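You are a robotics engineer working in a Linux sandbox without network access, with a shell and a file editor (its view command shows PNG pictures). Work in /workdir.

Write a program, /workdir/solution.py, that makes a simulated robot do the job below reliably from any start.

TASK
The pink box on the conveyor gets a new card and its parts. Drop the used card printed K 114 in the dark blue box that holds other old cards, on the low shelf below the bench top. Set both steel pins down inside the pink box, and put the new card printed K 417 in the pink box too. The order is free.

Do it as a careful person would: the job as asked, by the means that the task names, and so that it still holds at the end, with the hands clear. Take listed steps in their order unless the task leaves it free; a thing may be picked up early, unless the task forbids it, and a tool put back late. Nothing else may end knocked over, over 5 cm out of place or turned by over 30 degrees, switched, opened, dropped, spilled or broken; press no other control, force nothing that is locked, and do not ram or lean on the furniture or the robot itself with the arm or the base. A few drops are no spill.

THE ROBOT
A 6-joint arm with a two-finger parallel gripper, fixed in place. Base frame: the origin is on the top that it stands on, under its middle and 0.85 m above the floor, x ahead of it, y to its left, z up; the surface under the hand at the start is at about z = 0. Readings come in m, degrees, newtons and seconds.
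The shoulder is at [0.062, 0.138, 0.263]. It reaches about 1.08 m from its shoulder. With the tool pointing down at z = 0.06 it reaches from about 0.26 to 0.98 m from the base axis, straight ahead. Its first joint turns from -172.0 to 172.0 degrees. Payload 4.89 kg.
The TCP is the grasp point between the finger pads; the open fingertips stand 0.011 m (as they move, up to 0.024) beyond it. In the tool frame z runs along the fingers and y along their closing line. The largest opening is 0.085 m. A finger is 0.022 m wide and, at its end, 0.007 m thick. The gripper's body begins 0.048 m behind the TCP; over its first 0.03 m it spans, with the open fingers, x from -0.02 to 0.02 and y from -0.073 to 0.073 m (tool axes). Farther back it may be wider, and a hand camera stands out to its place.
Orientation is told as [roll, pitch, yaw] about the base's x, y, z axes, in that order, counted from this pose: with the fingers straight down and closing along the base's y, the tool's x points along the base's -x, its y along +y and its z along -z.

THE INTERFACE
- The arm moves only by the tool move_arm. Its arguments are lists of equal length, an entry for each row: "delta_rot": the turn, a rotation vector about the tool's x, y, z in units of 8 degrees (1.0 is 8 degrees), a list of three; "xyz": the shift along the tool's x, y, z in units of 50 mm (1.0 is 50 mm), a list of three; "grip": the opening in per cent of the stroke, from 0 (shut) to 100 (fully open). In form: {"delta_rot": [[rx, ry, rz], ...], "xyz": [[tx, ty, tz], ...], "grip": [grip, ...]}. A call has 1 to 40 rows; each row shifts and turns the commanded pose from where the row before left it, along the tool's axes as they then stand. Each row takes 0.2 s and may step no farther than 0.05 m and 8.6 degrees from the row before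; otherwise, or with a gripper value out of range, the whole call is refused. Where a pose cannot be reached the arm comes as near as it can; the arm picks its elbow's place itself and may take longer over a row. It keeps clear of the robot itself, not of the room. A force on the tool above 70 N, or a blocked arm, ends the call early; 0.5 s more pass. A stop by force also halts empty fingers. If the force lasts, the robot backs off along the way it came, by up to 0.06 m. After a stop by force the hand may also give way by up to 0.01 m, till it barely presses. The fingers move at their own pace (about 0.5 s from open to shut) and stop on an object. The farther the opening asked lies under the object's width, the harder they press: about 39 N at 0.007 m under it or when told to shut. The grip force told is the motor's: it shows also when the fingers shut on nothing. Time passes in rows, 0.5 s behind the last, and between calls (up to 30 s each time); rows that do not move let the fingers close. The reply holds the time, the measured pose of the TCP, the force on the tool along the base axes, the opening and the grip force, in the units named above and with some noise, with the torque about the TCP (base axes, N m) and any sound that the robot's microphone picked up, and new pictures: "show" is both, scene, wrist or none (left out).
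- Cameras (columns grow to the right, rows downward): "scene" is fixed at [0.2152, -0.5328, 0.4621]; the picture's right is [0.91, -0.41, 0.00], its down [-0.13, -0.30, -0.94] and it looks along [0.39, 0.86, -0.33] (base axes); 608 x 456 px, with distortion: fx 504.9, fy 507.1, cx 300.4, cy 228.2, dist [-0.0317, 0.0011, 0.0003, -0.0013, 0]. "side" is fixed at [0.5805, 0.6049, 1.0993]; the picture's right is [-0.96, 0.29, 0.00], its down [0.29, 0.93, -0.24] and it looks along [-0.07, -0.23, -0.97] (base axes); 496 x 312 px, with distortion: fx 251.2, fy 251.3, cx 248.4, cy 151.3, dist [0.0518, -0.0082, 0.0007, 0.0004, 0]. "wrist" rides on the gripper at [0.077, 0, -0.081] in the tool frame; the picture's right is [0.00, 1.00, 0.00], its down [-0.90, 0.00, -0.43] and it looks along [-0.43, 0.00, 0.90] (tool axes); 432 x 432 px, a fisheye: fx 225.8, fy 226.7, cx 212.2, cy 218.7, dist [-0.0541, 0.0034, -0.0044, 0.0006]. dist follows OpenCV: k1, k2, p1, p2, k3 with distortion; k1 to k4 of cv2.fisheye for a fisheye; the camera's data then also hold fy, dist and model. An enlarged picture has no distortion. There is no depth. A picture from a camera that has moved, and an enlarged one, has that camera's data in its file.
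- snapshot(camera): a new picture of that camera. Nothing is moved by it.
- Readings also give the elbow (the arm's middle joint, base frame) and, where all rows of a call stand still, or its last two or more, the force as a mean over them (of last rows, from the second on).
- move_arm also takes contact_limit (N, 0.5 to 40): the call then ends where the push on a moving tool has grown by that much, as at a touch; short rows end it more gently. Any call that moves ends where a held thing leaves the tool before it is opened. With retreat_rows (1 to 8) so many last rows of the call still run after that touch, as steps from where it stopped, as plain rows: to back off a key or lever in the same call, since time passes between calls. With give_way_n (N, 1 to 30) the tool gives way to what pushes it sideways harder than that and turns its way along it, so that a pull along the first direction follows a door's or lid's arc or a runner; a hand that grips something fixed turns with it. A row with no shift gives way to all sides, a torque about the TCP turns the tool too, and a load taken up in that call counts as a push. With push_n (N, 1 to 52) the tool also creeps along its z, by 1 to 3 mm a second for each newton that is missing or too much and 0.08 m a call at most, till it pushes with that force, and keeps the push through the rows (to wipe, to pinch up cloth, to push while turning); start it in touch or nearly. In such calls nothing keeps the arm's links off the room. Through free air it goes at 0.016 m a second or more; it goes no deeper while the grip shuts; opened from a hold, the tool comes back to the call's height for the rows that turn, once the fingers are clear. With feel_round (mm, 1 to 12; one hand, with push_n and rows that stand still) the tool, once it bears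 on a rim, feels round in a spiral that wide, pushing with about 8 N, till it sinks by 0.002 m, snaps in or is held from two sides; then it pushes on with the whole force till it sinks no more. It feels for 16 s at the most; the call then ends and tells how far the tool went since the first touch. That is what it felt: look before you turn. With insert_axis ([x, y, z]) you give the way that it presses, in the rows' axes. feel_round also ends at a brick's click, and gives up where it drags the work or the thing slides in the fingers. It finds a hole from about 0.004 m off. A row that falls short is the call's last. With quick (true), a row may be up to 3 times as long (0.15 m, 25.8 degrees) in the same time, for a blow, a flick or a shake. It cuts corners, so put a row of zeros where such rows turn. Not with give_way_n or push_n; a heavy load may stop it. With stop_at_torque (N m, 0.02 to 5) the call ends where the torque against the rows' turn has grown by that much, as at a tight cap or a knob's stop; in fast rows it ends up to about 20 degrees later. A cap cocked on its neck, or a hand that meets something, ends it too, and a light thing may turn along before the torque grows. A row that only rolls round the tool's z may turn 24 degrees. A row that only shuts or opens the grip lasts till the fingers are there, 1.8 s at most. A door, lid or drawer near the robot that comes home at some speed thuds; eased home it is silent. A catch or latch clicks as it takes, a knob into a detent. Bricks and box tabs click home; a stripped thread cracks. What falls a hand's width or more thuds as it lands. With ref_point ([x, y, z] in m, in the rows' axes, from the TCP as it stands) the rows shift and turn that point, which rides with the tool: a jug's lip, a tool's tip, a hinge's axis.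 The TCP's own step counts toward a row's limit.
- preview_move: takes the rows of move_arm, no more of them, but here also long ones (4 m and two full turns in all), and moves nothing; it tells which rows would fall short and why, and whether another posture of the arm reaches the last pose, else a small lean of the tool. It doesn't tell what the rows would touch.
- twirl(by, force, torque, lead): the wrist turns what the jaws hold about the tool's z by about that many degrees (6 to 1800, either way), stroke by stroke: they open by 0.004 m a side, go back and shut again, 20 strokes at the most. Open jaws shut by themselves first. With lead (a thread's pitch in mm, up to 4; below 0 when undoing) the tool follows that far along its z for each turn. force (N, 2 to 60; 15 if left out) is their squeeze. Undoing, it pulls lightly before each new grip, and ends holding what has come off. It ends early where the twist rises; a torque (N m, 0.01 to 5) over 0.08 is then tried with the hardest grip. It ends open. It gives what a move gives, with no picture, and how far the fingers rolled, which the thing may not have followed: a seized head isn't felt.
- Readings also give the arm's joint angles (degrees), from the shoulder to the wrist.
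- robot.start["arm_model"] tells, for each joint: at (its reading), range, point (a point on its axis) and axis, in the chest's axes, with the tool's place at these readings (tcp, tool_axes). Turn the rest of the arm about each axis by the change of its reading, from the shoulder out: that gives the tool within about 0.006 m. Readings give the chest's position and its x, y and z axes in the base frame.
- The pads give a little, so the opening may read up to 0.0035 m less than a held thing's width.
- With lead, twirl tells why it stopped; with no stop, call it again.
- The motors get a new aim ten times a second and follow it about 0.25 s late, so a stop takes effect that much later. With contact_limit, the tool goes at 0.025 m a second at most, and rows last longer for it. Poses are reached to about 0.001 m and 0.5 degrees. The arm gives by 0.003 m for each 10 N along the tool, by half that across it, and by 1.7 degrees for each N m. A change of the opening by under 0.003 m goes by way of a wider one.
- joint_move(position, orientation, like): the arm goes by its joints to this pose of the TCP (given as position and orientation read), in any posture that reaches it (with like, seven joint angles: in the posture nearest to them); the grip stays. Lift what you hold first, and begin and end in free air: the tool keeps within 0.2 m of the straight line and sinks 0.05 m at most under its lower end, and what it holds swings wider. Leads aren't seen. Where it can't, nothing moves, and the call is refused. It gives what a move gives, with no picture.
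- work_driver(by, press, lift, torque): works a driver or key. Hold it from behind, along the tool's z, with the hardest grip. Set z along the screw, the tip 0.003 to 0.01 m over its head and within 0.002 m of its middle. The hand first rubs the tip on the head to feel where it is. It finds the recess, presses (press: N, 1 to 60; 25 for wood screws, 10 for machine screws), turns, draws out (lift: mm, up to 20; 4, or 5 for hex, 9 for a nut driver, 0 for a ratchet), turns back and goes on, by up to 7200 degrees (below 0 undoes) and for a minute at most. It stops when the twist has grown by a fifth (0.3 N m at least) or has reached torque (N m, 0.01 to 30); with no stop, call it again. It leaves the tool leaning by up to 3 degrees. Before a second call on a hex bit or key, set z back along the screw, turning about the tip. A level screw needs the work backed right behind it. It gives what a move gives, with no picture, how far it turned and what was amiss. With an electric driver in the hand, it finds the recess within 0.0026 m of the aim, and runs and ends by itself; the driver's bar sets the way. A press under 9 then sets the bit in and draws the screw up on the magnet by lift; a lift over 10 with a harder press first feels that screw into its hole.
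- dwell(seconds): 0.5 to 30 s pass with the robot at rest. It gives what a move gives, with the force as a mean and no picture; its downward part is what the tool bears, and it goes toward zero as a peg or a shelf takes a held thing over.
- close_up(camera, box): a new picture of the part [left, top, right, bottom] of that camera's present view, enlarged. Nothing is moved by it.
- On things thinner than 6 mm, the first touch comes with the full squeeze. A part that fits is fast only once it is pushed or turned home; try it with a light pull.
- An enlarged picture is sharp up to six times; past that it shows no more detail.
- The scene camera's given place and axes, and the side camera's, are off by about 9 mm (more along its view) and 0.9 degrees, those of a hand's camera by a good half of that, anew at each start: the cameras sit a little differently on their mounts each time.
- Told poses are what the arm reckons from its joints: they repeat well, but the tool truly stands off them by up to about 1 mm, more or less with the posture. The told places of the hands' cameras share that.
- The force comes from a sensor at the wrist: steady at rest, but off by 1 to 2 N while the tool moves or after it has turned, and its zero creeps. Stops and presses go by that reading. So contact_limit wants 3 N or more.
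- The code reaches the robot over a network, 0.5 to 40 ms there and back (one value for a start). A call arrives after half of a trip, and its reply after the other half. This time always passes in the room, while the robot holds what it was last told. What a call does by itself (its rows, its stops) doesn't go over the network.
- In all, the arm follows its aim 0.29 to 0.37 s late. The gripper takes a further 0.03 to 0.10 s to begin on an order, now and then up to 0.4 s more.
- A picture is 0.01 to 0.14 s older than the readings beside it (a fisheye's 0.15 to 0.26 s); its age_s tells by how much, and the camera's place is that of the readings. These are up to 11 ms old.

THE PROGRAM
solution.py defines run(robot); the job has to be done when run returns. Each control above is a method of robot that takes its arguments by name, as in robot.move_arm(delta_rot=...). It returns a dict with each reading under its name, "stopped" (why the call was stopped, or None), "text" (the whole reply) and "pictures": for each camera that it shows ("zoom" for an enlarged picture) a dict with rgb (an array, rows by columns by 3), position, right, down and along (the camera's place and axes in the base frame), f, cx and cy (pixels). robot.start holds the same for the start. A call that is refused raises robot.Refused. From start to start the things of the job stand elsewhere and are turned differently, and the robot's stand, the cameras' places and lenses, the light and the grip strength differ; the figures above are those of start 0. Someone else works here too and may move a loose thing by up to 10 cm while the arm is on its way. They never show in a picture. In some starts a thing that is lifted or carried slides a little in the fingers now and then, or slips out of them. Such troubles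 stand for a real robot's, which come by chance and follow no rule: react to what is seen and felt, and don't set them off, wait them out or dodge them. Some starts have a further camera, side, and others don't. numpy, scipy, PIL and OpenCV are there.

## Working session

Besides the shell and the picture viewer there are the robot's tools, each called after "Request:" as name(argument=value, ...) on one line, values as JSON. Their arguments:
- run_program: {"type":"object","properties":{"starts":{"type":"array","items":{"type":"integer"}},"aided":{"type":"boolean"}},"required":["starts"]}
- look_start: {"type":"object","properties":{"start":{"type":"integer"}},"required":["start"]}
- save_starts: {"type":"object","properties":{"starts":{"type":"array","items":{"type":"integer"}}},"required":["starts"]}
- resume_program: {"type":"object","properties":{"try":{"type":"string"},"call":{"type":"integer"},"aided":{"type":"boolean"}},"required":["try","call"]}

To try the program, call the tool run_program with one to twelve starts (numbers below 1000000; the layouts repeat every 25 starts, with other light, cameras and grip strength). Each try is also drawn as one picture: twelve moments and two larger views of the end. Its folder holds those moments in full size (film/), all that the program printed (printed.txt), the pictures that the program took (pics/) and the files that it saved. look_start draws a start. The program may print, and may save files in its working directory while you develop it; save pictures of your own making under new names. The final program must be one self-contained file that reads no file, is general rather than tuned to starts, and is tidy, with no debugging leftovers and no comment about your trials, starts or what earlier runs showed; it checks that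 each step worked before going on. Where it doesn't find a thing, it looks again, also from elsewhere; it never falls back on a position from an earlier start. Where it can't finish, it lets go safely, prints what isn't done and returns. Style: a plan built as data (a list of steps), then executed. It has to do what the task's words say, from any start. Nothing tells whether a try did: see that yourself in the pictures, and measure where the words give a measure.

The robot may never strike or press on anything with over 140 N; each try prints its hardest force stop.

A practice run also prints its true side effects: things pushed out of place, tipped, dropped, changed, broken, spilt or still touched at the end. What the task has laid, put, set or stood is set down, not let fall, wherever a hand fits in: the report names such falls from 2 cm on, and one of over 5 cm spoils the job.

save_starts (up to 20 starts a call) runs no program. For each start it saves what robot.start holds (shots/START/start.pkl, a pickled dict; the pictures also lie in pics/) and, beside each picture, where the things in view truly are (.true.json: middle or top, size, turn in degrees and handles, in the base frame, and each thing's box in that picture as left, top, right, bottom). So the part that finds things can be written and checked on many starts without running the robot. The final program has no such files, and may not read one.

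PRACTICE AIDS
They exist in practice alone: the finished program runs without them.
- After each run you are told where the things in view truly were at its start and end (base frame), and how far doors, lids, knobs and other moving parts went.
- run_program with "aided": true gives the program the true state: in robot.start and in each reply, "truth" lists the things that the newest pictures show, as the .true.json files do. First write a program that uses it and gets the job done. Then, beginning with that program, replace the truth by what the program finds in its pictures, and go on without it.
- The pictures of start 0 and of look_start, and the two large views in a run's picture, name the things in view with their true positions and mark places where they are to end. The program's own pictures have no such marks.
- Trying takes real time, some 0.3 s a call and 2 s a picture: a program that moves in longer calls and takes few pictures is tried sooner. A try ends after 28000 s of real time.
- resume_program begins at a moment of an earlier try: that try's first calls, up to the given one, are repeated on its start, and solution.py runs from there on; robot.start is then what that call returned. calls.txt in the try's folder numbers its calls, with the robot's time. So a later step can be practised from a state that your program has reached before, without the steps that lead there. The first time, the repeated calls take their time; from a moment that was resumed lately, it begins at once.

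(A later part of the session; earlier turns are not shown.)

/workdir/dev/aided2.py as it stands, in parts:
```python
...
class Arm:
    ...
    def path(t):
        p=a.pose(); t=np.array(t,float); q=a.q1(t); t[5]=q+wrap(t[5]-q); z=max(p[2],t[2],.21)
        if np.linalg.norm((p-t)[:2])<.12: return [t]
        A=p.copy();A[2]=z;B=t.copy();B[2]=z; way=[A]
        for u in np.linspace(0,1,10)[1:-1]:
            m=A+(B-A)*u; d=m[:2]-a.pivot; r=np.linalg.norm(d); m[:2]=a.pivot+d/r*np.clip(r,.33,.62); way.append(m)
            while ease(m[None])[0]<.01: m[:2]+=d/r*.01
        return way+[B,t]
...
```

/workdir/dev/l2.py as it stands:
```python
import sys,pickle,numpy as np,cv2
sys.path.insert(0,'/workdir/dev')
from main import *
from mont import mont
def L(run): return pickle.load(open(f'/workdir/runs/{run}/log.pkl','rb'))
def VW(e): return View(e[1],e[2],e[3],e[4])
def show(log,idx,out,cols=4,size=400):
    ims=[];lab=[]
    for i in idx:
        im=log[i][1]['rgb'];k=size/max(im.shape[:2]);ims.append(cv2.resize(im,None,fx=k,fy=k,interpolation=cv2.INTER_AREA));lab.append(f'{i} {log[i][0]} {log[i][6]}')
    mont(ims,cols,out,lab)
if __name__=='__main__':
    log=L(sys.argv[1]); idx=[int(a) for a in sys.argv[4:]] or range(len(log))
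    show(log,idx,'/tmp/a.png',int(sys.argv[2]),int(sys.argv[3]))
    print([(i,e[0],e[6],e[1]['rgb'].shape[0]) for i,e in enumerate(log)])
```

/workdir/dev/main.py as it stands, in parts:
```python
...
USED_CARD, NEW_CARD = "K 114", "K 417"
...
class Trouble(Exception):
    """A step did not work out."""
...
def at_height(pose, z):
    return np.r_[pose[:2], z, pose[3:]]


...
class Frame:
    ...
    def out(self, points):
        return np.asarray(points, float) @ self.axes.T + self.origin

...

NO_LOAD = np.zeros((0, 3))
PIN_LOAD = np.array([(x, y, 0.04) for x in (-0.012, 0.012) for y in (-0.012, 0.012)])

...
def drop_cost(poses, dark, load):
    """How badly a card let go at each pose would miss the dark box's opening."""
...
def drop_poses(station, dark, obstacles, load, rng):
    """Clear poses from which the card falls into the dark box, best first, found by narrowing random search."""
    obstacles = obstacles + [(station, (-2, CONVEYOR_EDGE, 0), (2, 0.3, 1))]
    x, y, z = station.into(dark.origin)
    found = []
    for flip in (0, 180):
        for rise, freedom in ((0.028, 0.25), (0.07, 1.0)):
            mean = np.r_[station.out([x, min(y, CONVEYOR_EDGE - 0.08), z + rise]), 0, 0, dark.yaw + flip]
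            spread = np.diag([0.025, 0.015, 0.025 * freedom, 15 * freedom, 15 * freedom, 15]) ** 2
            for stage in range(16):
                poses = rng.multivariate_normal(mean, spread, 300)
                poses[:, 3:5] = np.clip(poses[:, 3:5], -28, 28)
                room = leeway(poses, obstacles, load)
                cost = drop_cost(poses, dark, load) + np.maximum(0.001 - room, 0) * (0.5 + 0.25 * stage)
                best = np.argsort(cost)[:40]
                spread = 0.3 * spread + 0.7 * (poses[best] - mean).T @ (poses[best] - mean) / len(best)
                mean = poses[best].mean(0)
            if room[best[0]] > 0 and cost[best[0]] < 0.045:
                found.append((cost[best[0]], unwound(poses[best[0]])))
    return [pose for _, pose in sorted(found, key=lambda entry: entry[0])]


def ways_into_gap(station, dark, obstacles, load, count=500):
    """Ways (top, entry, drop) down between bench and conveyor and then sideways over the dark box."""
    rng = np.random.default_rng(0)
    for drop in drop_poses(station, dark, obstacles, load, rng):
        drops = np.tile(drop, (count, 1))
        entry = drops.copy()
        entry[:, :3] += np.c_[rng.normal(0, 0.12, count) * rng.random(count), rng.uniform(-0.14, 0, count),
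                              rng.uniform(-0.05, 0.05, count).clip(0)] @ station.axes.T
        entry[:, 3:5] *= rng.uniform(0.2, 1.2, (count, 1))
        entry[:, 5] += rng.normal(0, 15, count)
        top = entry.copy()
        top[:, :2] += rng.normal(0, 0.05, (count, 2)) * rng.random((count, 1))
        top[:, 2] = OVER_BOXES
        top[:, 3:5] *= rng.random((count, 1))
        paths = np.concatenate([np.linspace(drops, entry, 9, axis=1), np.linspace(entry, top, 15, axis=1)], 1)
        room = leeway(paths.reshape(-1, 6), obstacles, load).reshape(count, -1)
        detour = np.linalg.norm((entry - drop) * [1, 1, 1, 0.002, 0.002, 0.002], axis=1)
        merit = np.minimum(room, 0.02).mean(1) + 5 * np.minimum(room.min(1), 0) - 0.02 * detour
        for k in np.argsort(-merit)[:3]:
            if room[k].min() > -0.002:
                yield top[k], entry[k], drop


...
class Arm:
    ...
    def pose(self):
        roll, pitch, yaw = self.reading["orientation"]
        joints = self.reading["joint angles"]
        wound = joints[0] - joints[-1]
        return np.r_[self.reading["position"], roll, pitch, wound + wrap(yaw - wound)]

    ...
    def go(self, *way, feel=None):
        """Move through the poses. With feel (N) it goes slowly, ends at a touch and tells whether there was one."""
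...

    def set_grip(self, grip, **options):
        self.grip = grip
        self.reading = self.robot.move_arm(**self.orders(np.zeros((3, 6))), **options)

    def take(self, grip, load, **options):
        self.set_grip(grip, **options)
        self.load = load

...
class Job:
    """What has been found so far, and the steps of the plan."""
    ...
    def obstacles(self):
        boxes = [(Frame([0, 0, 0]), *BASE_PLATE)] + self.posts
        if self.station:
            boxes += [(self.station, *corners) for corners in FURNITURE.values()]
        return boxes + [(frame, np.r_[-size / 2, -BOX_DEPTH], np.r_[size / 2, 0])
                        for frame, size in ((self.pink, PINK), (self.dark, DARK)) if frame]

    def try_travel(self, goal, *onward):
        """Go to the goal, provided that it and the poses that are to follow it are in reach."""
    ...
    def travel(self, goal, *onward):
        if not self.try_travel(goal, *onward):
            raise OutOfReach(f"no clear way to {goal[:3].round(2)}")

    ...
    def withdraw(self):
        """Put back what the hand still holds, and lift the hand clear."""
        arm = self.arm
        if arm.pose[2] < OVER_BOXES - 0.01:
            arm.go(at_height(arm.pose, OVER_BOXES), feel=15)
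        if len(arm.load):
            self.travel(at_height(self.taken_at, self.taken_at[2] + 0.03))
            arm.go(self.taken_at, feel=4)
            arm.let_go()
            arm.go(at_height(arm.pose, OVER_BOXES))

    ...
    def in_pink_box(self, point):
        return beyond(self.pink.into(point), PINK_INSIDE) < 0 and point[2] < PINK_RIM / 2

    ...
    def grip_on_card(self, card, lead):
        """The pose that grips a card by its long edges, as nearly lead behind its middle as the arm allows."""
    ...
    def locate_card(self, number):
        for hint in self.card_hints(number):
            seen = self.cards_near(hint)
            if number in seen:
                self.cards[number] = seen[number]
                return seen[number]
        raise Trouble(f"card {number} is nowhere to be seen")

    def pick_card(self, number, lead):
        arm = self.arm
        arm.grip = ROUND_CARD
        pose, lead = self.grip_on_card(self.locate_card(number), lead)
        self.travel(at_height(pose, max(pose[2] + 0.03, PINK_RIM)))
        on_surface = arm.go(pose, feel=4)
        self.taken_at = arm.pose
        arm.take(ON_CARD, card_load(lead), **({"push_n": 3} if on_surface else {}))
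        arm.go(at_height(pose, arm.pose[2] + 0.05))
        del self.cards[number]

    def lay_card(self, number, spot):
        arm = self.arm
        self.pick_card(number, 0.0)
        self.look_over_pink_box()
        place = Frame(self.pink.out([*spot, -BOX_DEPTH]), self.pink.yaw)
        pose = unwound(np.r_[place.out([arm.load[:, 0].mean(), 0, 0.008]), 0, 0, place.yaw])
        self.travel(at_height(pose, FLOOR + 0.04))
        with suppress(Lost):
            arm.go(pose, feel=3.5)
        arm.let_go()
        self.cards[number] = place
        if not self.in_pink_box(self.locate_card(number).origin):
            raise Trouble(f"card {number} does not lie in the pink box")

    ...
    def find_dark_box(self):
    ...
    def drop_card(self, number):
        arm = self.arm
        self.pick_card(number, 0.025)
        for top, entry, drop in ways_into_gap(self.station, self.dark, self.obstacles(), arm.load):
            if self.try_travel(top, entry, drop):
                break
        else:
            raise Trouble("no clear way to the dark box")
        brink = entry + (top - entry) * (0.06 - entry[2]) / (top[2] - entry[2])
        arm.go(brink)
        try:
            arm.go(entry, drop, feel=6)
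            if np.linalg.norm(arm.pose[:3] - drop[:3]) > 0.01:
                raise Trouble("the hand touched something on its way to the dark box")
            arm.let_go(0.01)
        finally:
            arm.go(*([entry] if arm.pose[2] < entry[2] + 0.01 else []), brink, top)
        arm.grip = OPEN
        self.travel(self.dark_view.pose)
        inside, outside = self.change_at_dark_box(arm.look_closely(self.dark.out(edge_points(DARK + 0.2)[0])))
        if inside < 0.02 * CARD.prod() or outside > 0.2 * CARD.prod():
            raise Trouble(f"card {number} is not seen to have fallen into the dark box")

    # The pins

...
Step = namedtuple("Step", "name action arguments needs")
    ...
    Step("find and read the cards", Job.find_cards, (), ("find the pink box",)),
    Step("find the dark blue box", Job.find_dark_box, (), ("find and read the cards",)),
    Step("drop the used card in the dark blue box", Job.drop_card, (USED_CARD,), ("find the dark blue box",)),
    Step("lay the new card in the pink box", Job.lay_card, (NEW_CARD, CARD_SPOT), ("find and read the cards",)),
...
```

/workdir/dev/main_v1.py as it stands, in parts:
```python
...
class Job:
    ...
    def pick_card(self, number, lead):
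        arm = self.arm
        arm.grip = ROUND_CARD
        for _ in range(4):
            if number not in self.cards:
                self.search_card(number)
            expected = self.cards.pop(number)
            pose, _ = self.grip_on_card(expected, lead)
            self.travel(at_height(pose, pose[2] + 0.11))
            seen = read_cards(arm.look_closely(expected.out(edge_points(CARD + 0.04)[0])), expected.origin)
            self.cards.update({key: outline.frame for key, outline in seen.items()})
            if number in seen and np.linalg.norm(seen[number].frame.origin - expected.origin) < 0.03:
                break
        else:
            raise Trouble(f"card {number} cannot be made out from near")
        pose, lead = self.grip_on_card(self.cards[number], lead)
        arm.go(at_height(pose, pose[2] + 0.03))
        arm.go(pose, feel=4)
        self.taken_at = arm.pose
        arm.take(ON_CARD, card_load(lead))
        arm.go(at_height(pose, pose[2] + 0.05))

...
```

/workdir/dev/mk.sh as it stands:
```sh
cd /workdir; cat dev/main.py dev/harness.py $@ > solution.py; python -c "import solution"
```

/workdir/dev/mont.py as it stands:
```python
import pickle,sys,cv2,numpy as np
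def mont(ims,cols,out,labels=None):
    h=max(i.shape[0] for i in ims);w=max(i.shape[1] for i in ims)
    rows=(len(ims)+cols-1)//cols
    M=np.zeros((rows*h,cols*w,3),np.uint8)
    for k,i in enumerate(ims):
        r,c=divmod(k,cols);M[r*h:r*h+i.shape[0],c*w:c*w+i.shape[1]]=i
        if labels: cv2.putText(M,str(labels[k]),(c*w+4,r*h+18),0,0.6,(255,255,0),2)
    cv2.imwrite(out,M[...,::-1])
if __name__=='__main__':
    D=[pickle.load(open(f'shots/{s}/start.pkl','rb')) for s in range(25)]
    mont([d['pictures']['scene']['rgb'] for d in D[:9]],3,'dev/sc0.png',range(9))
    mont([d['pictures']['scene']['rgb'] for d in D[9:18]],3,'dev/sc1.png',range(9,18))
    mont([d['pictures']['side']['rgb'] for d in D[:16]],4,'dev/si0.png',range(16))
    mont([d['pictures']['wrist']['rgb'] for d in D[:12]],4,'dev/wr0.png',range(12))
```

Request:
run_program(starts=[176], aided=true)

```text
start 176: the program ran to its end; ended at 176 s after 115 calls; force stops 0; side effects: none; picture: runs/019_start176/film.png
truly, at the start (base frame, m): used card middle [0.647, -0.301, 0.125], turned -45.0 degrees; small plastic box middle [0.513, 0.073, -0.223], turned 126.0 degrees; steel pin middle [0.632, -0.595, 0.027], turned 2.0 degrees; plastic box middle [0.636, 0.354, 0.074], turned -45.0 degrees; steel pin middle [0.665, -0.633, 0.027], turned 7.0 degrees; box card middle [0.707, -0.24, 0.125], turned -45.0 degrees; right card clip middle [0.677, 0.189, 0.06], turned to -0.0 degrees (shut 0.0, open 12.0)
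truly, at the end (base frame, m): used card middle [0.647, -0.301, 0.125], turned -45.0 degrees; small plastic box middle [0.513, 0.073, -0.223], turned 126.0 degrees; steel pin middle [0.632, -0.595, 0.027], turned 2.0 degrees; plastic box middle [0.637, 0.354, 0.074], turned -45.0 degrees; steel pin middle [0.665, -0.633, 0.027], turned 7.0 degrees; box card middle [0.71, 0.427, 0.004], turned -46.0 degrees; conveyor roller middle [0.738, 0.259, -0.025], turned to 0.0 degrees (shut 0.0, open 360.0); conveyor roller middle [0.778, 0.219, -0.025], turned to 0.0 degrees (shut 0.0, open 360.0); clamp jaw middle [0.812, 0.613, 0.068], slid to 0.0 (shut 0.0, open 0.04); right card clip middle [0.677, 0.189, 0.06], turned to -0.0 degrees (shut 0.0, open 12.0); conveyor roller middle [0.817, 0.18, -0.025], turned to 0.0 degrees (shut 0.0, open 360.0); conveyor roller middle [0.461, 0.536, -0.025], turned to 0.0 degrees (shut 0.0, open 360.0); conveyor roller middle [0.856, 0.141, -0.025], turned to 0.0 degrees (shut 0.0, open 360.0); conveyor roller middle [0.421, 0.576, -0.025], turned to 0.0 degrees (shut 0.0, open 360.0); conveyor roller middle [0.898, 0.099, -0.025], turned to 0.0 degrees (shut 0.0, open 360.0); conveyor roller middle [0.382, 0.615, -0.025], turned to 0.0 degrees (shut 0.0, open 360.0)
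truly, parts that move: right card clip turns from 0 (shut) to 12 (open) degrees: -0 at the start, -0 to -0 on the way, -0 at the end; conveyor roller turns from 0 (shut) to 360 (open) degrees: 0 at the start, 0 to 0 on the way, 0 at the end; conveyor roller turns from 0 (shut) to 360 (open) degrees: 0 at the start, 0 to 0 on the way, 0 at the end; conveyor roller turns from 0 (shut) to 360 (open) degrees: 0 at the start, 0 to 0 on the way, 0 at the end; conveyor roller turns from 0 (shut) to 360 (open) degrees: 0 at the start, 0 to 0 on the way, 0 at the end; conveyor roller turns from 0 (shut) to 360 (open) degrees: 0 at the start, 0 to 0 on the way, 0 at the end; conveyor roller turns from 0 (shut) to 360 (open) degrees: 0 at the start, 0 to 0 on the way, 0 at the end; conveyor roller turns from 0 (shut) to 360 (open) degrees: 0 at the start, 0 to 0 on the way, 0 at the end
slip 53 [0.6886, 0.4026, 0.0213] 0.0677 1.2
slip 69 [0.6906, 0.4053, 0.0235] 0.0666 0.1
slip 83 [0.6926, 0.4078, 0.0288] 0.0649 0.0
slip 97 [0.7004, 0.4151, 0.0256] 0.0496 0.3
slip 111 [0.7052, 0.4201, 0.0293] 0.0201 0.1
```

```bash
cd /workdir && grep TRY runs/019_start176/out.txt; python - <<'E'
import sys; sys.path.insert(0,'dev')
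from l2 import *
log=L('019_start176'); k=[i for i,e in enumerate(log) if e[0]=='_run'][::2]
mont([log[i][1]['rgb'][160:400,76:356] for i in k],5,'/tmp/a.png',[str(i) for i in k])
E
```

```text
TRY 0.067 3 0.0213 0.0677 1.2
  TRY lifted 0.0673 0.0 [0.689, 0.406, 0.004]
TRY 0.067 8 0.0206 0.0697 6.0
  TRY lifted 0.0666 0.1 [0.691, 0.408, 0.004]
TRY 0.064 15 0.0215 0.0677 10.8
  TRY lifted 0.0649 0.1 [0.697, 0.415, 0.004]
TRY 0.05 8 0.0252 0.0517 4.2
  TRY lifted 0.0496 0.1 [0.704, 0.421, 0.004]
TRY 0.02 8 0.0285 0.0207 2.4
  TRY lifted 0.0201 0.1 [0.71, 0.427, 0.004]
```

View /tmp/a.png

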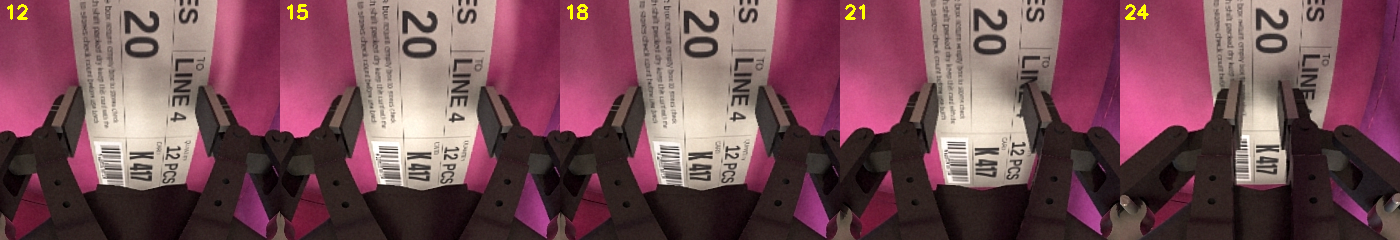

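```bash
cd /workdir && python - <<'E'
s=open('dev/main.py').read()
def rep(a,b,n=1):
    global s
    assert s.count(a)==n,(s.count(a),a)
    s=s.replace(a,b)
def cut(a,b,new):
    global s
    i=s.index(a); j=s.index(b,i); s=s[:i]+new+s[j:]
rep("self.grip_on_card(self.locate_card(number), lead)","self.grip_on_card(self.cards[number], lead)")
rep("        on_surface = arm.go(pose, feel=4)\n","        arm.go(pose, feel=4)\n")
rep(', **({"push_n": 3} if on_surface else {}))',")")
rep("        del self.cards[number]\n","")
rep('''        self.pick_card(number, 0.0)
''','''        if self.in_pink_box(self.locate_card(number).origin):
            return
        self.pick_card(number, 0.0)
''')
rep('''        self.pick_card(number, 0.025)
''','''        self.find_dark_box()
        self.locate_card(number)
        self.pick_card(number, 0.025)
''')
rep("def set_grip(self, grip, **options):","def set_grip(self, grip):")
rep("np.zeros((3, 6))), **options)","np.zeros((3, 6))))")
rep("def take(self, grip, load, **options):\n        self.set_grip(grip, **options)","def take(self, grip, load):\n        self.set_grip(grip)")
rep('''            self.travel(at_height(self.taken_at, self.taken_at[2] + 0.03))
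            arm.go(self.taken_at, feel=4)
''','''            came_back = self.try_travel(at_height(self.taken_at, self.taken_at[2] + 0.03))
            arm.go(self.taken_at if came_back else at_height(arm.pose, 0.02), feel=4)
''')
rep("def ways_into_gap(station, dark, obstacles, load, count=500):","def ways_into_gap(station, dark, obstacles, load, rng, count=500):")
rep("    rng = np.random.default_rng(0)\n    for drop","    for drop")
rep("self.obstacles(), arm.load):\n            if self.try_travel(top","self.obstacles(), arm.load, self.rng):\n            if self.try_travel(top")
rep("cost[best[0]] < 0.045:","cost[best[0]] < WORST_DROP:")
rep("NO_LOAD = np.zeros((0, 3))\n","WORST_DROP = 0.045\nNO_LOAD = np.zeros((0, 3))\n")
rep('''            if np.linalg.norm(arm.pose[:3] - drop[:3]) > 0.01:
''','''            reached, planned = drop_cost(np.array([arm.pose, drop]), self.dark, arm.load)
            if reached > planned + 0.008:
''')
rep('''    Step("find the dark blue box", Job.find_dark_box, (), ("find and read the cards",)),
''','')
rep('(USED_CARD,), ("find the dark blue box",))','(USED_CARD,), ("find and read the cards",))')
rep('''            raise Trouble(f"card {number} is not seen to have fallen into the dark box")
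''','''            raise Trouble(f"card {number} is not seen to have fallen into the dark box")
        del self.cards[number]
''')
open('dev/main.py','w').write(s)
E
sh dev/mk.sh; cat > dev/sm.sh <<'E'
for d in runs/$1; do echo ${d##*start} $(grep drop_poses $d/out.txt | sed -E 's/.*drop_poses \[\(([0-9.]+), (\[[^]]*\]), (\[[^]]*\]).*/\1 \3/' | tr -d ' ') prev $(grep -c preview $d/out.txt) pins $(grep spot_pins $d/out.txt | grep -oE '\(0\.[0-9]+' | tr -d '(' | sort | head -1) z $(grep take $d/out.txt | sed -E 's/.*\[[^,]*,[^,]*,([^,]*),.*/\1/'); done
E
```

```text
(no output)
```

Request:
run_program(starts=[182,192,198,199,185,186,187,189,181,184], aided=true)

```text
start 182: the program ran to its end; ended at 224 s after 116 calls; force stops 0; side effects: none; picture: runs/020_start182/film.png
truly, at the start (base frame, m): used card middle [0.329, -0.053, 0.125], turned -45.0 degrees; small plastic box middle [0.15, 0.349, -0.223], turned -54.0 degrees; steel pin middle [0.365, -0.296, 0.027], turned 2.0 degrees; plastic box middle [0.318, 0.601, 0.074], turned -45.0 degrees; steel pin middle [0.398, -0.335, 0.027], turned 7.0 degrees; box card middle [0.389, 0.007, 0.125], turned -45.0 degrees
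truly, at the end (base frame, m): used card middle [0.144, 0.34, -0.286], turned 64.0 degrees; small plastic box middle [0.15, 0.349, -0.223], turned -54.0 degrees; steel pin middle [0.292, 0.513, 0.027], turned 0.0 degrees; plastic box middle [0.318, 0.601, 0.074], turned -45.0 degrees; steel pin middle [0.338, 0.558, 0.027], turned 8.0 degrees; box card middle [0.367, 0.651, 0.004], turned -45.0 degrees; right card clip middle [0.358, 0.436, 0.06], turned to -0.0 degrees (shut 0.0, open 12.0); conveyor roller middle [0.42, 0.506, -0.025], turned to 0.0 degrees (shut 0.0, open 360.0); conveyor roller middle [0.459, 0.467, -0.025], turned to 0.0 degrees (shut 0.0, open 360.0); conveyor roller middle [0.499, 0.427, -0.025], turned to 0.0 degrees (shut 0.0, open 360.0); clamp jaw middle [0.493, 0.861, 0.068], slid to 0.0 (shut 0.0, open 0.04); conveyor roller middle [0.537, 0.389, -0.025], turned to 0.0 degrees (shut 0.0, open 360.0); conveyor roller middle [0.182, 0.744, -0.025], turned to 0.0 degrees (shut 0.0, open 360.0)
truly, parts that move: right card clip turns from 0 (shut) to 12 (open) degrees: -0 at the start, -0 to -0 on the way, -0 at the end; conveyor roller turns from 0 (shut) to 360 (open) degrees: 0 at the start, 0 to 0 on the way, 0 at the end; conveyor roller turns from 0 (shut) to 360 (open) degrees: 0 at the start, 0 to 0 on the way, 0 at the end; conveyor roller turns from 0 (shut) to 360 (open) degrees: 0 at the start, 0 to 0 on the way, 0 at the end; conveyor roller turns from 0 (shut) to 360 (open) degrees: 0 at the start, 0 to 0 on the way, 0 at the end; conveyor roller turns from 0 (shut) to 360 (open) degrees: 0 at the start, 0 to 0 on the way, 0 at the end; conveyor roller turns from 0 (shut) to 360 (open) degrees: 0 at the start, 0 to 0 on the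 way, 0 at the end; rod switch turns from 0 (shut) to 90 (open) degrees: 0 at the start, 0 to 0 on the way, 0 at the end
All steps are done.

start 192: the program ran to its end; ended at 220 s after 116 calls; force stops 0; side effects: none; picture: runs/020_start192/film.png
truly, at the start (base frame, m): used card middle [0.245, -0.32, 0.125], turned -90.0 degrees; small plastic box middle [0.392, 0.127, -0.223], turned -4.0 degrees; steel pin middle [0.112, -0.518, 0.027], turned -43.0 degrees; plastic box middle [0.7, 0.15, 0.074], turned -90.0 degrees; steel pin middle [0.109, -0.568, 0.027], turned -38.0 degrees; box card middle [0.33, -0.32, 0.125], turned -90.0 degrees; right card clip middle [0.612, 0.005, 0.06], turned to -0.0 degrees (shut 0.0, open 12.0)
truly, at the end (base frame, m): used card middle [0.363, 0.13, -0.292], turned 86.0 degrees; small plastic box middle [0.392, 0.127, -0.223], turned -4.0 degrees; steel pin middle [0.62, 0.103, 0.027], turned -45.0 degrees; plastic box middle [0.7, 0.15, 0.074], turned -90.0 degrees; steel pin middle [0.685, 0.104, 0.027], turned -38.0 degrees; box card middle [0.771, 0.148, 0.004], turned -90.0 degrees; right card clip middle [0.612, 0.005, 0.06], turned to -0.0 degrees (shut 0.0, open 12.0); conveyor roller middle [0.705, 0.011, -0.025], turned to 0.0 degrees (shut 0.0, open 360.0); conveyor roller middle [0.705, -0.045, -0.025], turned to 0.0 degrees (shut 0.0, open 360.0); conveyor roller middle [0.705, -0.101, -0.025], turned to 0.0 degrees (shut 0.0, open 360.0); clamp jaw middle [1.007, 0.209, 0.068], slid to 0.0 (shut 0.0, open 0.04); conveyor roller middle [0.705, -0.155, -0.025], turned to 0.0 degrees (shut 0.0, open 360.0); conveyor roller middle [0.705, 0.347, -0.025], turned to 0.0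 degrees (shut 0.0, open 360.0)
truly, parts that move: right card clip turns from 0 (shut) to 12 (open) degrees: -0 at the start, -0 to -0 on the way, -0 at the end; conveyor roller turns from 0 (shut) to 360 (open) degrees: 0 at the start, 0 to 0 on the way, 0 at the end; conveyor roller turns from 0 (shut) to 360 (open) degrees: 0 at the start, 0 to 0 on the way, 0 at the end; conveyor roller turns from 0 (shut) to 360 (open) degrees: 0 at the start, 0 to 0 on the way, 0 at the end; conveyor roller turns from 0 (shut) to 360 (open) degrees: 0 at the start, 0 to 0 on the way, 0 at the end; conveyor roller turns from 0 (shut) to 360 (open) degrees: 0 at the start, 0 to 0 on the way, 0 at the end; conveyor roller turns from 0 (shut) to 360 (open) degrees: 0 at the start, 0 to 0 on the way, 0 at the end; rod switch turns from 0 (shut) to 90 (open) degrees: 0 at the start, 0 to 0 on the way, 0 at the end
All steps are done.

start 198: the program ran to its end; ended at 211 s after 116 calls; force stops 0; side effects: none; picture: runs/020_start198/film.png
truly, at the start (base frame, m): used card middle [0.364, -0.088, 0.125], turned -45.0 degrees; small plastic box middle [0.098, 0.317, -0.223], turned -117.0 degrees; steel pin middle [0.385, -0.347, 0.027], turned 2.0 degrees; plastic box middle [0.354, 0.566, 0.074], turned -45.0 degrees; steel pin middle [0.419, -0.385, 0.027], turned 7.0 degrees; box card middle [0.424, -0.028, 0.125], turned -45.0 degrees; right card clip middle [0.394, 0.401, 0.06], turned to -0.0 degrees (shut 0.0, open 12.0)
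truly, at the end (base frame, m): used card middle [0.098, 0.314, -0.292], turned -26.0 degrees; small plastic box middle [0.098, 0.317, -0.223], turned -117.0 degrees; steel pin middle [0.332, 0.475, 0.027], turned 1.0 degrees; plastic box middle [0.354, 0.566, 0.074], turned -45.0 degrees; steel pin middle [0.376, 0.523, 0.027], turned 6.0 degrees; box card middle [0.403, 0.615, 0.004], turned -44.0 degrees; right card clip middle [0.394, 0.401, 0.06], turned to -0.0 degrees (shut 0.0, open 12.0); conveyor roller middle [0.455, 0.471, -0.025], turned to 0.0 degrees (shut 0.0, open 360.0); conveyor roller middle [0.495, 0.431, -0.025], turned to 0.0 degrees (shut 0.0, open 360.0); conveyor roller middle [0.535, 0.392, -0.025], turned to 0.0 degrees (shut 0.0, open 360.0); clamp jaw middle [0.529, 0.825, 0.068], slid to 0.0 (shut 0.0, open 0.04); conveyor roller middle [0.573, 0.354, -0.025], turned to 0.0 degrees (shut 0.0, open 360.0); conveyor roller middle [0.218, 0.709, -0.025], turned to 0.0 degrees (shut 0.0, open 360.0)
truly, parts that move: right card clip turns from 0 (shut) to 12 (open) degrees: -0 at the start, -0 to -0 on the way, -0 at the end; conveyor roller turns from 0 (shut) to 360 (open) degrees: 0 at the start, 0 to 0 on the way, 0 at the end; conveyor roller turns from 0 (shut) to 360 (open) degrees: 0 at the start, 0 to 0 on the way, 0 at the end; conveyor roller turns from 0 (shut) to 360 (open) degrees: 0 at the start, 0 to 0 on the way, 0 at the end; conveyor roller turns from 0 (shut) to 360 (open) degrees: 0 at the start, 0 to 0 on the way, 0 at the end; conveyor roller turns from 0 (shut) to 360 (open) degrees: 0 at the start, 0 to 0 on the way, 0 at the end; conveyor roller turns from 0 (shut) to 360 (open) degrees: 0 at the start, 0 to 0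 on the way, 0 at the end; conveyor roller turns from 0 (shut) to 360 (open) degrees: 0 at the start, 0 to 0 on the way, 0 at the end
All steps are done.

start 199: the program ran to its end; ended at 235 s after 129 calls; force stops 0; side effects: none; picture: runs/020_start199/film.png
truly, at the start (base frame, m): used card middle [0.245, -0.47, 0.125], turned -90.0 degrees; small plastic box middle [0.376, -0.025, -0.223], turned -92.0 degrees; steel pin middle [0.146, -0.668, 0.027], turned -43.0 degrees; plastic box middle [0.7, 0.0, 0.074], turned -90.0 degrees; steel pin middle [0.143, -0.718, 0.027], turned -38.0 degrees; box card middle [0.33, -0.47, 0.125], turned -90.0 degrees; right card clip middle [0.612, -0.145, 0.06], turned to -0.0 degrees (shut 0.0, open 12.0)
truly, at the end (base frame, m): used card middle [0.364, -0.042, -0.292], turned -165.0 degrees; small plastic box middle [0.376, -0.025, -0.223], turned -92.0 degrees; steel pin middle [0.619, -0.045, 0.027], turned -40.0 degrees; plastic box middle [0.7, 0.0, 0.074], turned -90.0 degrees; steel pin middle [0.685, -0.044, 0.027], turned -41.0 degrees; box card middle [0.769, 0.0, 0.004], turned -90.0 degrees; right card clip middle [0.612, -0.145, 0.06], turned to -0.0 degrees (shut 0.0, open 12.0); conveyor roller middle [0.705, -0.139, -0.025], turned to 0.0 degrees (shut 0.0, open 360.0); conveyor roller middle [0.705, -0.195, -0.025], turned to 0.0 degrees (shut 0.0, open 360.0); conveyor roller middle [0.705, -0.251, -0.025], turned to 0.0 degrees (shut 0.0, open 360.0); clamp jaw middle [1.007, 0.059, 0.068], slid to 0.0 (shut 0.0, open 0.04); conveyor roller middle [0.705, -0.305, -0.025], turned to 0.0 degrees (shut 0.0, open 360.0); conveyor roller middle [0.705, 0.197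, -0.025], turned to 0.0 degrees (shut 0.0, open 360.0)
truly, parts that move: right card clip turns from 0 (shut) to 12 (open) degrees: -0 at the start, -0 to -0 on the way, -0 at the end; conveyor roller turns from 0 (shut) to 360 (open) degrees: 0 at the start, 0 to 0 on the way, 0 at the end; conveyor roller turns from 0 (shut) to 360 (open) degrees: 0 at the start, 0 to 0 on the way, 0 at the end; conveyor roller turns from 0 (shut) to 360 (open) degrees: 0 at the start, 0 to 0 on the way, 0 at the end; conveyor roller turns from 0 (shut) to 360 (open) degrees: 0 at the start, 0 to 0 on the way, 0 at the end; conveyor roller turns from 0 (shut) to 360 (open) degrees: 0 at the start, 0 to 0 on the way, 0 at the end; conveyor roller turns from 0 (shut) to 360 (open) degrees: 0 at the start, 0 to 0 on the way, 0 at the end; conveyor roller turns from 0 (shut) to 360 (open) degrees: 0 at the start, 0 to 0 on the way, 0 at the end
slip 101 [0.147, -0.6665, 0.179] 0.0 24.0
set the second pin in the pink box: the fingers are empty
All steps are done.

start 185: the program ran to its end; ended at 208 s after 116 calls; force stops 0; side effects: none; picture: runs/020_start185/film.png
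truly, at the start (base frame, m): used card middle [0.647, -0.3, 0.125], turned -45.0 degrees; small plastic box middle [0.443, 0.071, -0.223], turned 67.0 degrees; steel pin middle [0.623, -0.604, 0.027], turned 2.0 degrees; plastic box middle [0.636, 0.354, 0.074], turned -45.0 degrees; steel pin middle [0.657, -0.642, 0.027], turned 7.0 degrees; box card middle [0.707, -0.24, 0.125], turned -45.0 degrees
truly, at the end (base frame, m): used card middle [0.44, 0.069, -0.292], turned -22.0 degrees; small plastic box middle [0.443, 0.071, -0.223], turned 67.0 degrees; steel pin middle [0.656, 0.312, 0.027], turned 1.0 degrees; plastic box middle [0.636, 0.354, 0.074], turned -45.0 degrees; steel pin middle [0.61, 0.265, 0.027], turned 7.0 degrees; box card middle [0.685, 0.403, 0.004], turned -45.0 degrees; right card clip middle [0.677, 0.189, 0.06], turned to -0.0 degrees (shut 0.0, open 12.0); conveyor roller middle [0.738, 0.259, -0.025], turned to 0.0 degrees (shut 0.0, open 360.0); conveyor roller middle [0.778, 0.22, -0.025], turned to 0.0 degrees (shut 0.0, open 360.0); conveyor roller middle [0.817, 0.18, -0.025], turned to 0.0 degrees (shut 0.0, open 360.0); clamp jaw middle [0.811, 0.613, 0.068], slid to 0.0 (shut 0.0, open 0.04); conveyor roller middle [0.856, 0.142, -0.025], turned to 0.0 degrees (shut 0.0, open 360.0); conveyor roller middle [0.5, 0.497, -0.025], turned to 0.0 degrees (shut 0.0, open 360.0)
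truly, parts that move: right card clip turns from 0 (shut) to 12 (open) degrees: -0 at the start, -0 to -0 on the way, -0 at the end; conveyor roller turns from 0 (shut) to 360 (open) degrees: 0 at the start, 0 to 0 on the way, 0 at the end; conveyor roller turns from 0 (shut) to 360 (open) degrees: 0 at the start, 0 to 0 on the way, 0 at the end; conveyor roller turns from 0 (shut) to 360 (open) degrees: 0 at the start, 0 to 0 on the way, 0 at the end; conveyor roller turns from 0 (shut) to 360 (open) degrees: 0 at the start, 0 to 0 on the way, 0 at the end; conveyor roller turns from 0 (shut) to 360 (open) degrees: 0 at the start, 0 to 0 on the way, 0 at the end; conveyor roller turns from 0 (shut) to 360 (open) degrees: 0 at the start, 0 to 0 on the way, 0 at the end; conveyor roller turns from 0 (shut) to 360 (open) degrees: 0 at the start, 0 to 0 on the way, 0 at the end
All steps are done.

start 186: the program ran to its end; ended at 214 s after 119 calls; force stops 0; side effects: none; picture: runs/020_start186/film.png
truly, at the start (base frame, m): used card middle [0.67, 0.245, 0.125], turned 0.0 degrees; small plastic box middle [0.219, 0.331, -0.223], turned -102.0 degrees; steel pin middle [0.868, 0.136, 0.027], turned 47.0 degrees; plastic box middle [0.2, 0.7, 0.074], turned 0.0 degrees; steel pin middle [0.918, 0.133, 0.027], turned 52.0 degrees; box card middle [0.67, 0.33, 0.125], turned 0.0 degrees; right card clip middle [0.345, 0.612, 0.06], turned to -0.0 degrees (shut 0.0, open 12.0)
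truly, at the end (base frame, m): used card middle [0.22, 0.334, -0.292], turned 169.0 degrees; small plastic box middle [0.219, 0.331, -0.223], turned -102.0 degrees; steel pin middle [0.245, 0.686, 0.027], turned 45.0 degrees; plastic box middle [0.2, 0.7, 0.074], turned 0.0 degrees; steel pin middle [0.244, 0.621, 0.027], turned 49.0 degrees; box card middle [0.199, 0.772, 0.004], turned 0.0 degrees; right card clip middle [0.345, 0.612, 0.06], turned to -0.0 degrees (shut 0.0, open 12.0); conveyor roller middle [0.339, 0.705, -0.025], turned to 0.0 degrees (shut 0.0, open 360.0); conveyor roller middle [0.395, 0.705, -0.025], turned to 0.0 degrees (shut 0.0, open 360.0); conveyor roller middle [0.451, 0.705, -0.025], turned to 0.0 degrees (shut 0.0, open 360.0); clamp jaw middle [0.14, 1.007, 0.068], slid to 0.0 (shut 0.0, open 0.04); conveyor roller middle [0.505, 0.705, -0.025], turned to 0.0 degrees (shut 0.0, open 360.0); conveyor roller middle [0.003, 0.705, -0.025], turned to 0.0 degrees (shut 0.0, open 360.0)
truly, parts that move: right card clip turns from 0 (shut) to 12 (open) degrees: -0 at the start, -0 to -0 on the way, -0 at the end; conveyor roller turns from 0 (shut) to 360 (open) degrees: 0 at the start, 0 to 0 on the way, 0 at the end; conveyor roller turns from 0 (shut) to 360 (open) degrees: 0 at the start, 0 to 0 on the way, 0 at the end; conveyor roller turns from 0 (shut) to 360 (open) degrees: 0 at the start, 0 to 0 on the way, 0 at the end; conveyor roller turns from 0 (shut) to 360 (open) degrees: 0 at the start, 0 to 0 on the way, 0 at the end; conveyor roller turns from 0 (shut) to 360 (open) degrees: 0 at the start, 0 to 0 on the way, 0 at the end; conveyor roller turns from 0 (shut) to 360 (open) degrees: 0 at the start, 0 to 0 on the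 way, 0 at the end; conveyor roller turns from 0 (shut) to 360 (open) degrees: 0 at the start, 0 to 0 on the way, 0 at the end
All steps are done.

start 187: the program ran to its end; ended at 230 s after 132 calls; force stops 0; side effects: none; picture: runs/020_start187/film.png
truly, at the start (base frame, m): used card middle [0.67, 0.245, 0.125], turned 0.0 degrees; small plastic box middle [0.338, 0.359, -0.223], turned 4.0 degrees; steel pin middle [0.868, 0.04, 0.027], turned 47.0 degrees; plastic box middle [0.2, 0.7, 0.074], turned 0.0 degrees; steel pin middle [0.918, 0.037, 0.027], turned 52.0 degrees; box card middle [0.67, 0.33, 0.125], turned 0.0 degrees
truly, at the end (base frame, m): used card middle [0.332, 0.36, -0.292], turned 96.0 degrees; small plastic box middle [0.338, 0.359, -0.223], turned 4.0 degrees; steel pin middle [0.245, 0.685, 0.027], turned 46.0 degrees; plastic box middle [0.2, 0.7, 0.074], turned 0.0 degrees; steel pin middle [0.245, 0.62, 0.027], turned 46.0 degrees; box card middle [0.2, 0.769, 0.004], turned 0.0 degrees; right card clip middle [0.345, 0.612, 0.06], turned to -0.0 degrees (shut 0.0, open 12.0); conveyor roller middle [0.339, 0.705, -0.025], turned to 0.0 degrees (shut 0.0, open 360.0); conveyor roller middle [0.395, 0.705, -0.025], turned to 0.0 degrees (shut 0.0, open 360.0); conveyor roller middle [0.451, 0.705, -0.025], turned to 0.0 degrees (shut 0.0, open 360.0); clamp jaw middle [0.14, 1.007, 0.068], slid to 0.0 (shut 0.0, open 0.04); conveyor roller middle [0.505, 0.705, -0.025], turned to 0.0 degrees (shut 0.0, open 360.0); conveyor roller middle [0.003, 0.705, -0.025], turned to 0.0 degrees (shut 0.0, open 360.0)
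truly, parts that move: right card clip turns from 0 (shut) to 12 (open) degrees: -0 at the start, -0 to -0 on the way, -0 at the end; conveyor roller turns from 0 (shut) to 360 (open) degrees: 0 at the start, 0 to 0 on the way, 0 at the end; conveyor roller turns from 0 (shut) to 360 (open) degrees: 0 at the start, 0 to 0 on the way, 0 at the end; conveyor roller turns from 0 (shut) to 360 (open) degrees: 0 at the start, 0 to 0 on the way, 0 at the end; conveyor roller turns from 0 (shut) to 360 (open) degrees: 0 at the start, 0 to 0 on the way, 0 at the end; conveyor roller turns from 0 (shut) to 360 (open) degrees: 0 at the start, 0 to 0 on the way, 0 at the end; conveyor roller turns from 0 (shut) to 360 (open) degrees: 0 at the start, 0 to 0 on the way, 0 at the end; conveyor roller turns from 0 (shut) to 360 (open) degrees: 0 at the start, 0 to 0 on the way, 0 at the end
slip 81 [0.9174, 0.0358, 0.1668] 0.0 29.6
set the first pin in the pink box: the fingers are empty
All steps are done.

start 189: the program ran to its end; ended at 210 s after 119 calls; force stops 0; side effects: none; picture: runs/020_start189/film.png
truly, at the start (base frame, m): used card middle [0.67, 0.245, 0.125], turned 0.0 degrees; small plastic box middle [0.235, 0.421, -0.223], turned -51.0 degrees; steel pin middle [0.868, 0.151, 0.027], turned 47.0 degrees; plastic box middle [0.2, 0.7, 0.074], turned 0.0 degrees; steel pin middle [0.918, 0.148, 0.027], turned 52.0 degrees; box card middle [0.67, 0.33, 0.125], turned 0.0 degrees; right card clip middle [0.345, 0.612, 0.06], turned to -0.0 degrees (shut 0.0, open 12.0)
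truly, at the end (base frame, m): used card middle [0.238, 0.413, -0.292], turned 33.0 degrees; small plastic box middle [0.235, 0.421, -0.223], turned -51.0 degrees; steel pin middle [0.245, 0.685, 0.027], turned 46.0 degrees; plastic box middle [0.2, 0.7, 0.074], turned 0.0 degrees; steel pin middle [0.246, 0.621, 0.027], turned 52.0 degrees; box card middle [0.201, 0.77, 0.004], turned 1.0 degrees; right card clip middle [0.345, 0.612, 0.06], turned to -0.0 degrees (shut 0.0, open 12.0); conveyor roller middle [0.339, 0.705, -0.025], turned to 0.0 degrees (shut 0.0, open 360.0); conveyor roller middle [0.395, 0.705, -0.025], turned to 0.0 degrees (shut 0.0, open 360.0); conveyor roller middle [0.451, 0.705, -0.025], turned to 0.0 degrees (shut 0.0, open 360.0); clamp jaw middle [0.14, 1.007, 0.068], slid to 0.0 (shut 0.0, open 0.04); conveyor roller middle [0.505, 0.705, -0.025], turned to 0.0 degrees (shut 0.0, open 360.0); conveyor roller middle [0.003, 0.705, -0.025], turned to 0.0 degrees (shut 0.0, open 360.0)
truly, parts that move: right card clip turns from 0 (shut) to 12 (open) degrees: -0 at the start, -0 to -0 on the way, -0 at the end; conveyor roller turns from 0 (shut) to 360 (open) degrees: 0 at the start, 0 to 0 on the way, 0 at the end; conveyor roller turns from 0 (shut) to 360 (open) degrees: 0 at the start, 0 to 0 on the way, 0 at the end; conveyor roller turns from 0 (shut) to 360 (open) degrees: 0 at the start, 0 to 0 on the way, 0 at the end; conveyor roller turns from 0 (shut) to 360 (open) degrees: 0 at the start, 0 to 0 on the way, 0 at the end; conveyor roller turns from 0 (shut) to 360 (open) degrees: 0 at the start, 0 to 0 on the way, 0 at the end; conveyor roller turns from 0 (shut) to 360 (open) degrees: 0 at the start, 0 to 0 on the way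, 0 at the end; conveyor roller turns from 0 (shut) to 360 (open) degrees: 0 at the start, 0 to 0 on the way, 0 at the end
All steps are done.

start 181: the program ran to its end; ended at 236 s after 129 calls; force stops 0; side effects: none; picture: runs/020_start181/film.png
truly, at the start (base frame, m): used card middle [0.195, -0.52, 0.125], turned -90.0 degrees; small plastic box middle [0.387, -0.079, -0.223], turned -141.0 degrees; steel pin middle [0.122, -0.718, 0.027], turned -43.0 degrees; plastic box middle [0.65, -0.05, 0.074], turned -90.0 degrees; steel pin middle [0.119, -0.768, 0.027], turned -38.0 degrees; box card middle [0.28, -0.52, 0.125], turned -90.0 degrees; parts bin middle [0.225, -0.511, 0.063], turned -90.0 degrees
truly, at the end (base frame, m): used card middle [0.354, -0.088, -0.292], turned -52.0 degrees; small plastic box middle [0.387, -0.079, -0.223], turned -141.0 degrees; steel pin middle [0.569, -0.096, 0.017], turned 171.0 degrees; plastic box middle [0.65, -0.05, 0.074], turned -90.0 degrees; steel pin middle [0.634, -0.096, 0.027], turned -43.0 degrees; box card middle [0.717, -0.052, 0.004], turned -90.0 degrees; right card clip middle [0.562, -0.195, 0.06], turned to -0.0 degrees (shut 0.0, open 12.0); conveyor roller middle [0.655, -0.189, -0.025], turned to 0.0 degrees (shut 0.0, open 360.0); conveyor roller middle [0.655, -0.245, -0.025], turned to 0.0 degrees (shut 0.0, open 360.0); conveyor roller middle [0.655, -0.301, -0.025], turned to 0.0 degrees (shut 0.0, open 360.0); clamp jaw middle [0.957, 0.01, 0.068], slid to 0.0 (shut 0.0, open 0.04); conveyor roller middle [0.655, -0.355, -0.025], turned to 0.0 degrees (shut 0.0, open 360.0); conveyor roller middle [0.655, 0.147, -0.025], turned to 0.0 degrees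 (shut 0.0, open 360.0)
truly, parts that move: right card clip turns from 0 (shut) to 12 (open) degrees: -0 at the start, -0 to -0 on the way, -0 at the end; conveyor roller turns from 0 (shut) to 360 (open) degrees: 0 at the start, 0 to 0 on the way, 0 at the end; conveyor roller turns from 0 (shut) to 360 (open) degrees: 0 at the start, 0 to 0 on the way, 0 at the end; conveyor roller turns from 0 (shut) to 360 (open) degrees: 0 at the start, 0 to 0 on the way, 0 at the end; conveyor roller turns from 0 (shut) to 360 (open) degrees: 0 at the start, 0 to 0 on the way, 0 at the end; conveyor roller turns from 0 (shut) to 360 (open) degrees: 0 at the start, 0 to 0 on the way, 0 at the end; conveyor roller turns from 0 (shut) to 360 (open) degrees: 0 at the start, 0 to 0 on the way, 0 at the end; conveyor roller turns from 0 (shut) to 360 (open) degrees: 0 at the start, 0 to 0 on the way, 0 at the end
slip 101 [0.1203, -0.7172, 0.1901] 0.0 23.7
set the second pin in the pink box: the fingers are empty
All steps are done.

start 184: the program ran to its end; ended at 212 s after 116 calls; force stops 0; side effects: none; picture: runs/020_start184/film.png
truly, at the start (base frame, m): used card middle [0.195, -0.62, 0.125], turned -90.0 degrees; small plastic box middle [0.383, -0.237, -0.223], turned -55.0 degrees; steel pin middle [0.084, -0.818, 0.027], turned -43.0 degrees; plastic box middle [0.65, -0.15, 0.074], turned -90.0 degrees; steel pin middle [0.081, -0.868, 0.027], turned -38.0 degrees; box card middle [0.28, -0.62, 0.125], turned -90.0 degrees; parts bin middle [0.225, -0.611, 0.063], turned -90.0 degrees
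truly, at the end (base frame, m): used card middle [0.365, -0.23, -0.292], turned 17.0 degrees; small plastic box middle [0.383, -0.237, -0.223], turned -55.0 degrees; steel pin middle [0.635, -0.196, 0.027], turned -44.0 degrees; plastic box middle [0.65, -0.15, 0.074], turned -90.0 degrees; steel pin middle [0.57, -0.197, 0.027], turned -38.0 degrees; box card middle [0.721, -0.151, 0.004], turned -90.0 degrees; right card clip middle [0.562, -0.295, 0.06], turned to -0.0 degrees (shut 0.0, open 12.0); conveyor roller middle [0.655, -0.289, -0.025], turned to 0.0 degrees (shut 0.0, open 360.0); conveyor roller middle [0.655, -0.345, -0.025], turned to 0.0 degrees (shut 0.0, open 360.0); conveyor roller middle [0.655, -0.401, -0.025], turned to 0.0 degrees (shut 0.0, open 360.0); clamp jaw middle [0.957, -0.09, 0.068], slid to 0.0 (shut 0.0, open 0.04); conveyor roller middle [0.655, -0.455, -0.025], turned to 0.0 degrees (shut 0.0, open 360.0); conveyor roller middle [0.655, 0.047, -0.025], turned to 0.0 degrees (shut 0.0, open 360.0)
truly, parts that move: right card clip turns from 0 (shut) to 12 (open) degrees: -0 at the start, -0 to -0 on the way, -0 at the end; conveyor roller turns from 0 (shut) to 360 (open) degrees: 0 at the start, 0 to 0 on the way, 0 at the end; conveyor roller turns from 0 (shut) to 360 (open) degrees: 0 at the start, 0 to 0 on the way, 0 at the end; conveyor roller turns from 0 (shut) to 360 (open) degrees: 0 at the start, 0 to 0 on the way, 0 at the end; conveyor roller turns from 0 (shut) to 360 (open) degrees: 0 at the start, 0 to 0 on the way, 0 at the end; conveyor roller turns from 0 (shut) to 360 (open) degrees: 0 at the start, 0 to 0 on the way, 0 at the end; conveyor roller turns from 0 (shut) to 360 (open) degrees: 0 at the start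, 0 to 0 on the way, 0 at the end; conveyor roller turns from 0 (shut) to 360 (open) degrees: 0 at the start, 0 to 0 on the way, 0 at the end
All steps are done.
```

```bash
cd /workdir && sh dev/sm.sh '020_*'
```

```text
181 0.0202[15.0,18.0,-44.0] prev 0 pins 0.31 z 0.1299 0.1296 0.0448 0.0455 0.0285
182 0.0115[-9.0,1.0,55.0] prev 0 pins 0.38 z 0.1293 0.1286 0.0447 0.0448
184 0.0229[16.0,4.0,9.0] prev 0 pins 0.35 z 0.1299 0.1297 0.0452 0.045
185 0.0001[0.0,-0.0,-22.0] prev 0 pins 0.35 z 0.1291 0.1296 0.0451 0.0456
186 0.0001[-0.0,-0.0,168.0] prev 0 pins 0.35 z 0.1301 0.1299 0.0441 0.0456
187 0.0001[0.0,0.0,96.0] prev 0 pins 0.34 z 0.129 0.1288 0.0452 0.0448 0.0455
189 0.0077[19.0,3.0,41.0] prev 0 pins 0.36 z 0.1294 0.1292 0.0448 0.045
192 0.0017[-6.0,5.0,86.0] prev 0 pins 0.35 z 0.1304 0.1286 0.045 0.0444
198 0.0006[-5.0,-3.0,-26.0] prev 0 pins 0.34 z 0.1286 0.1291 0.0453 0.0447
199 0.0004[-0.0,7.0,-2.0] prev 0 pins 0.32 z 0.1302 0.1303 0.0449 0.0454 0.0448
```

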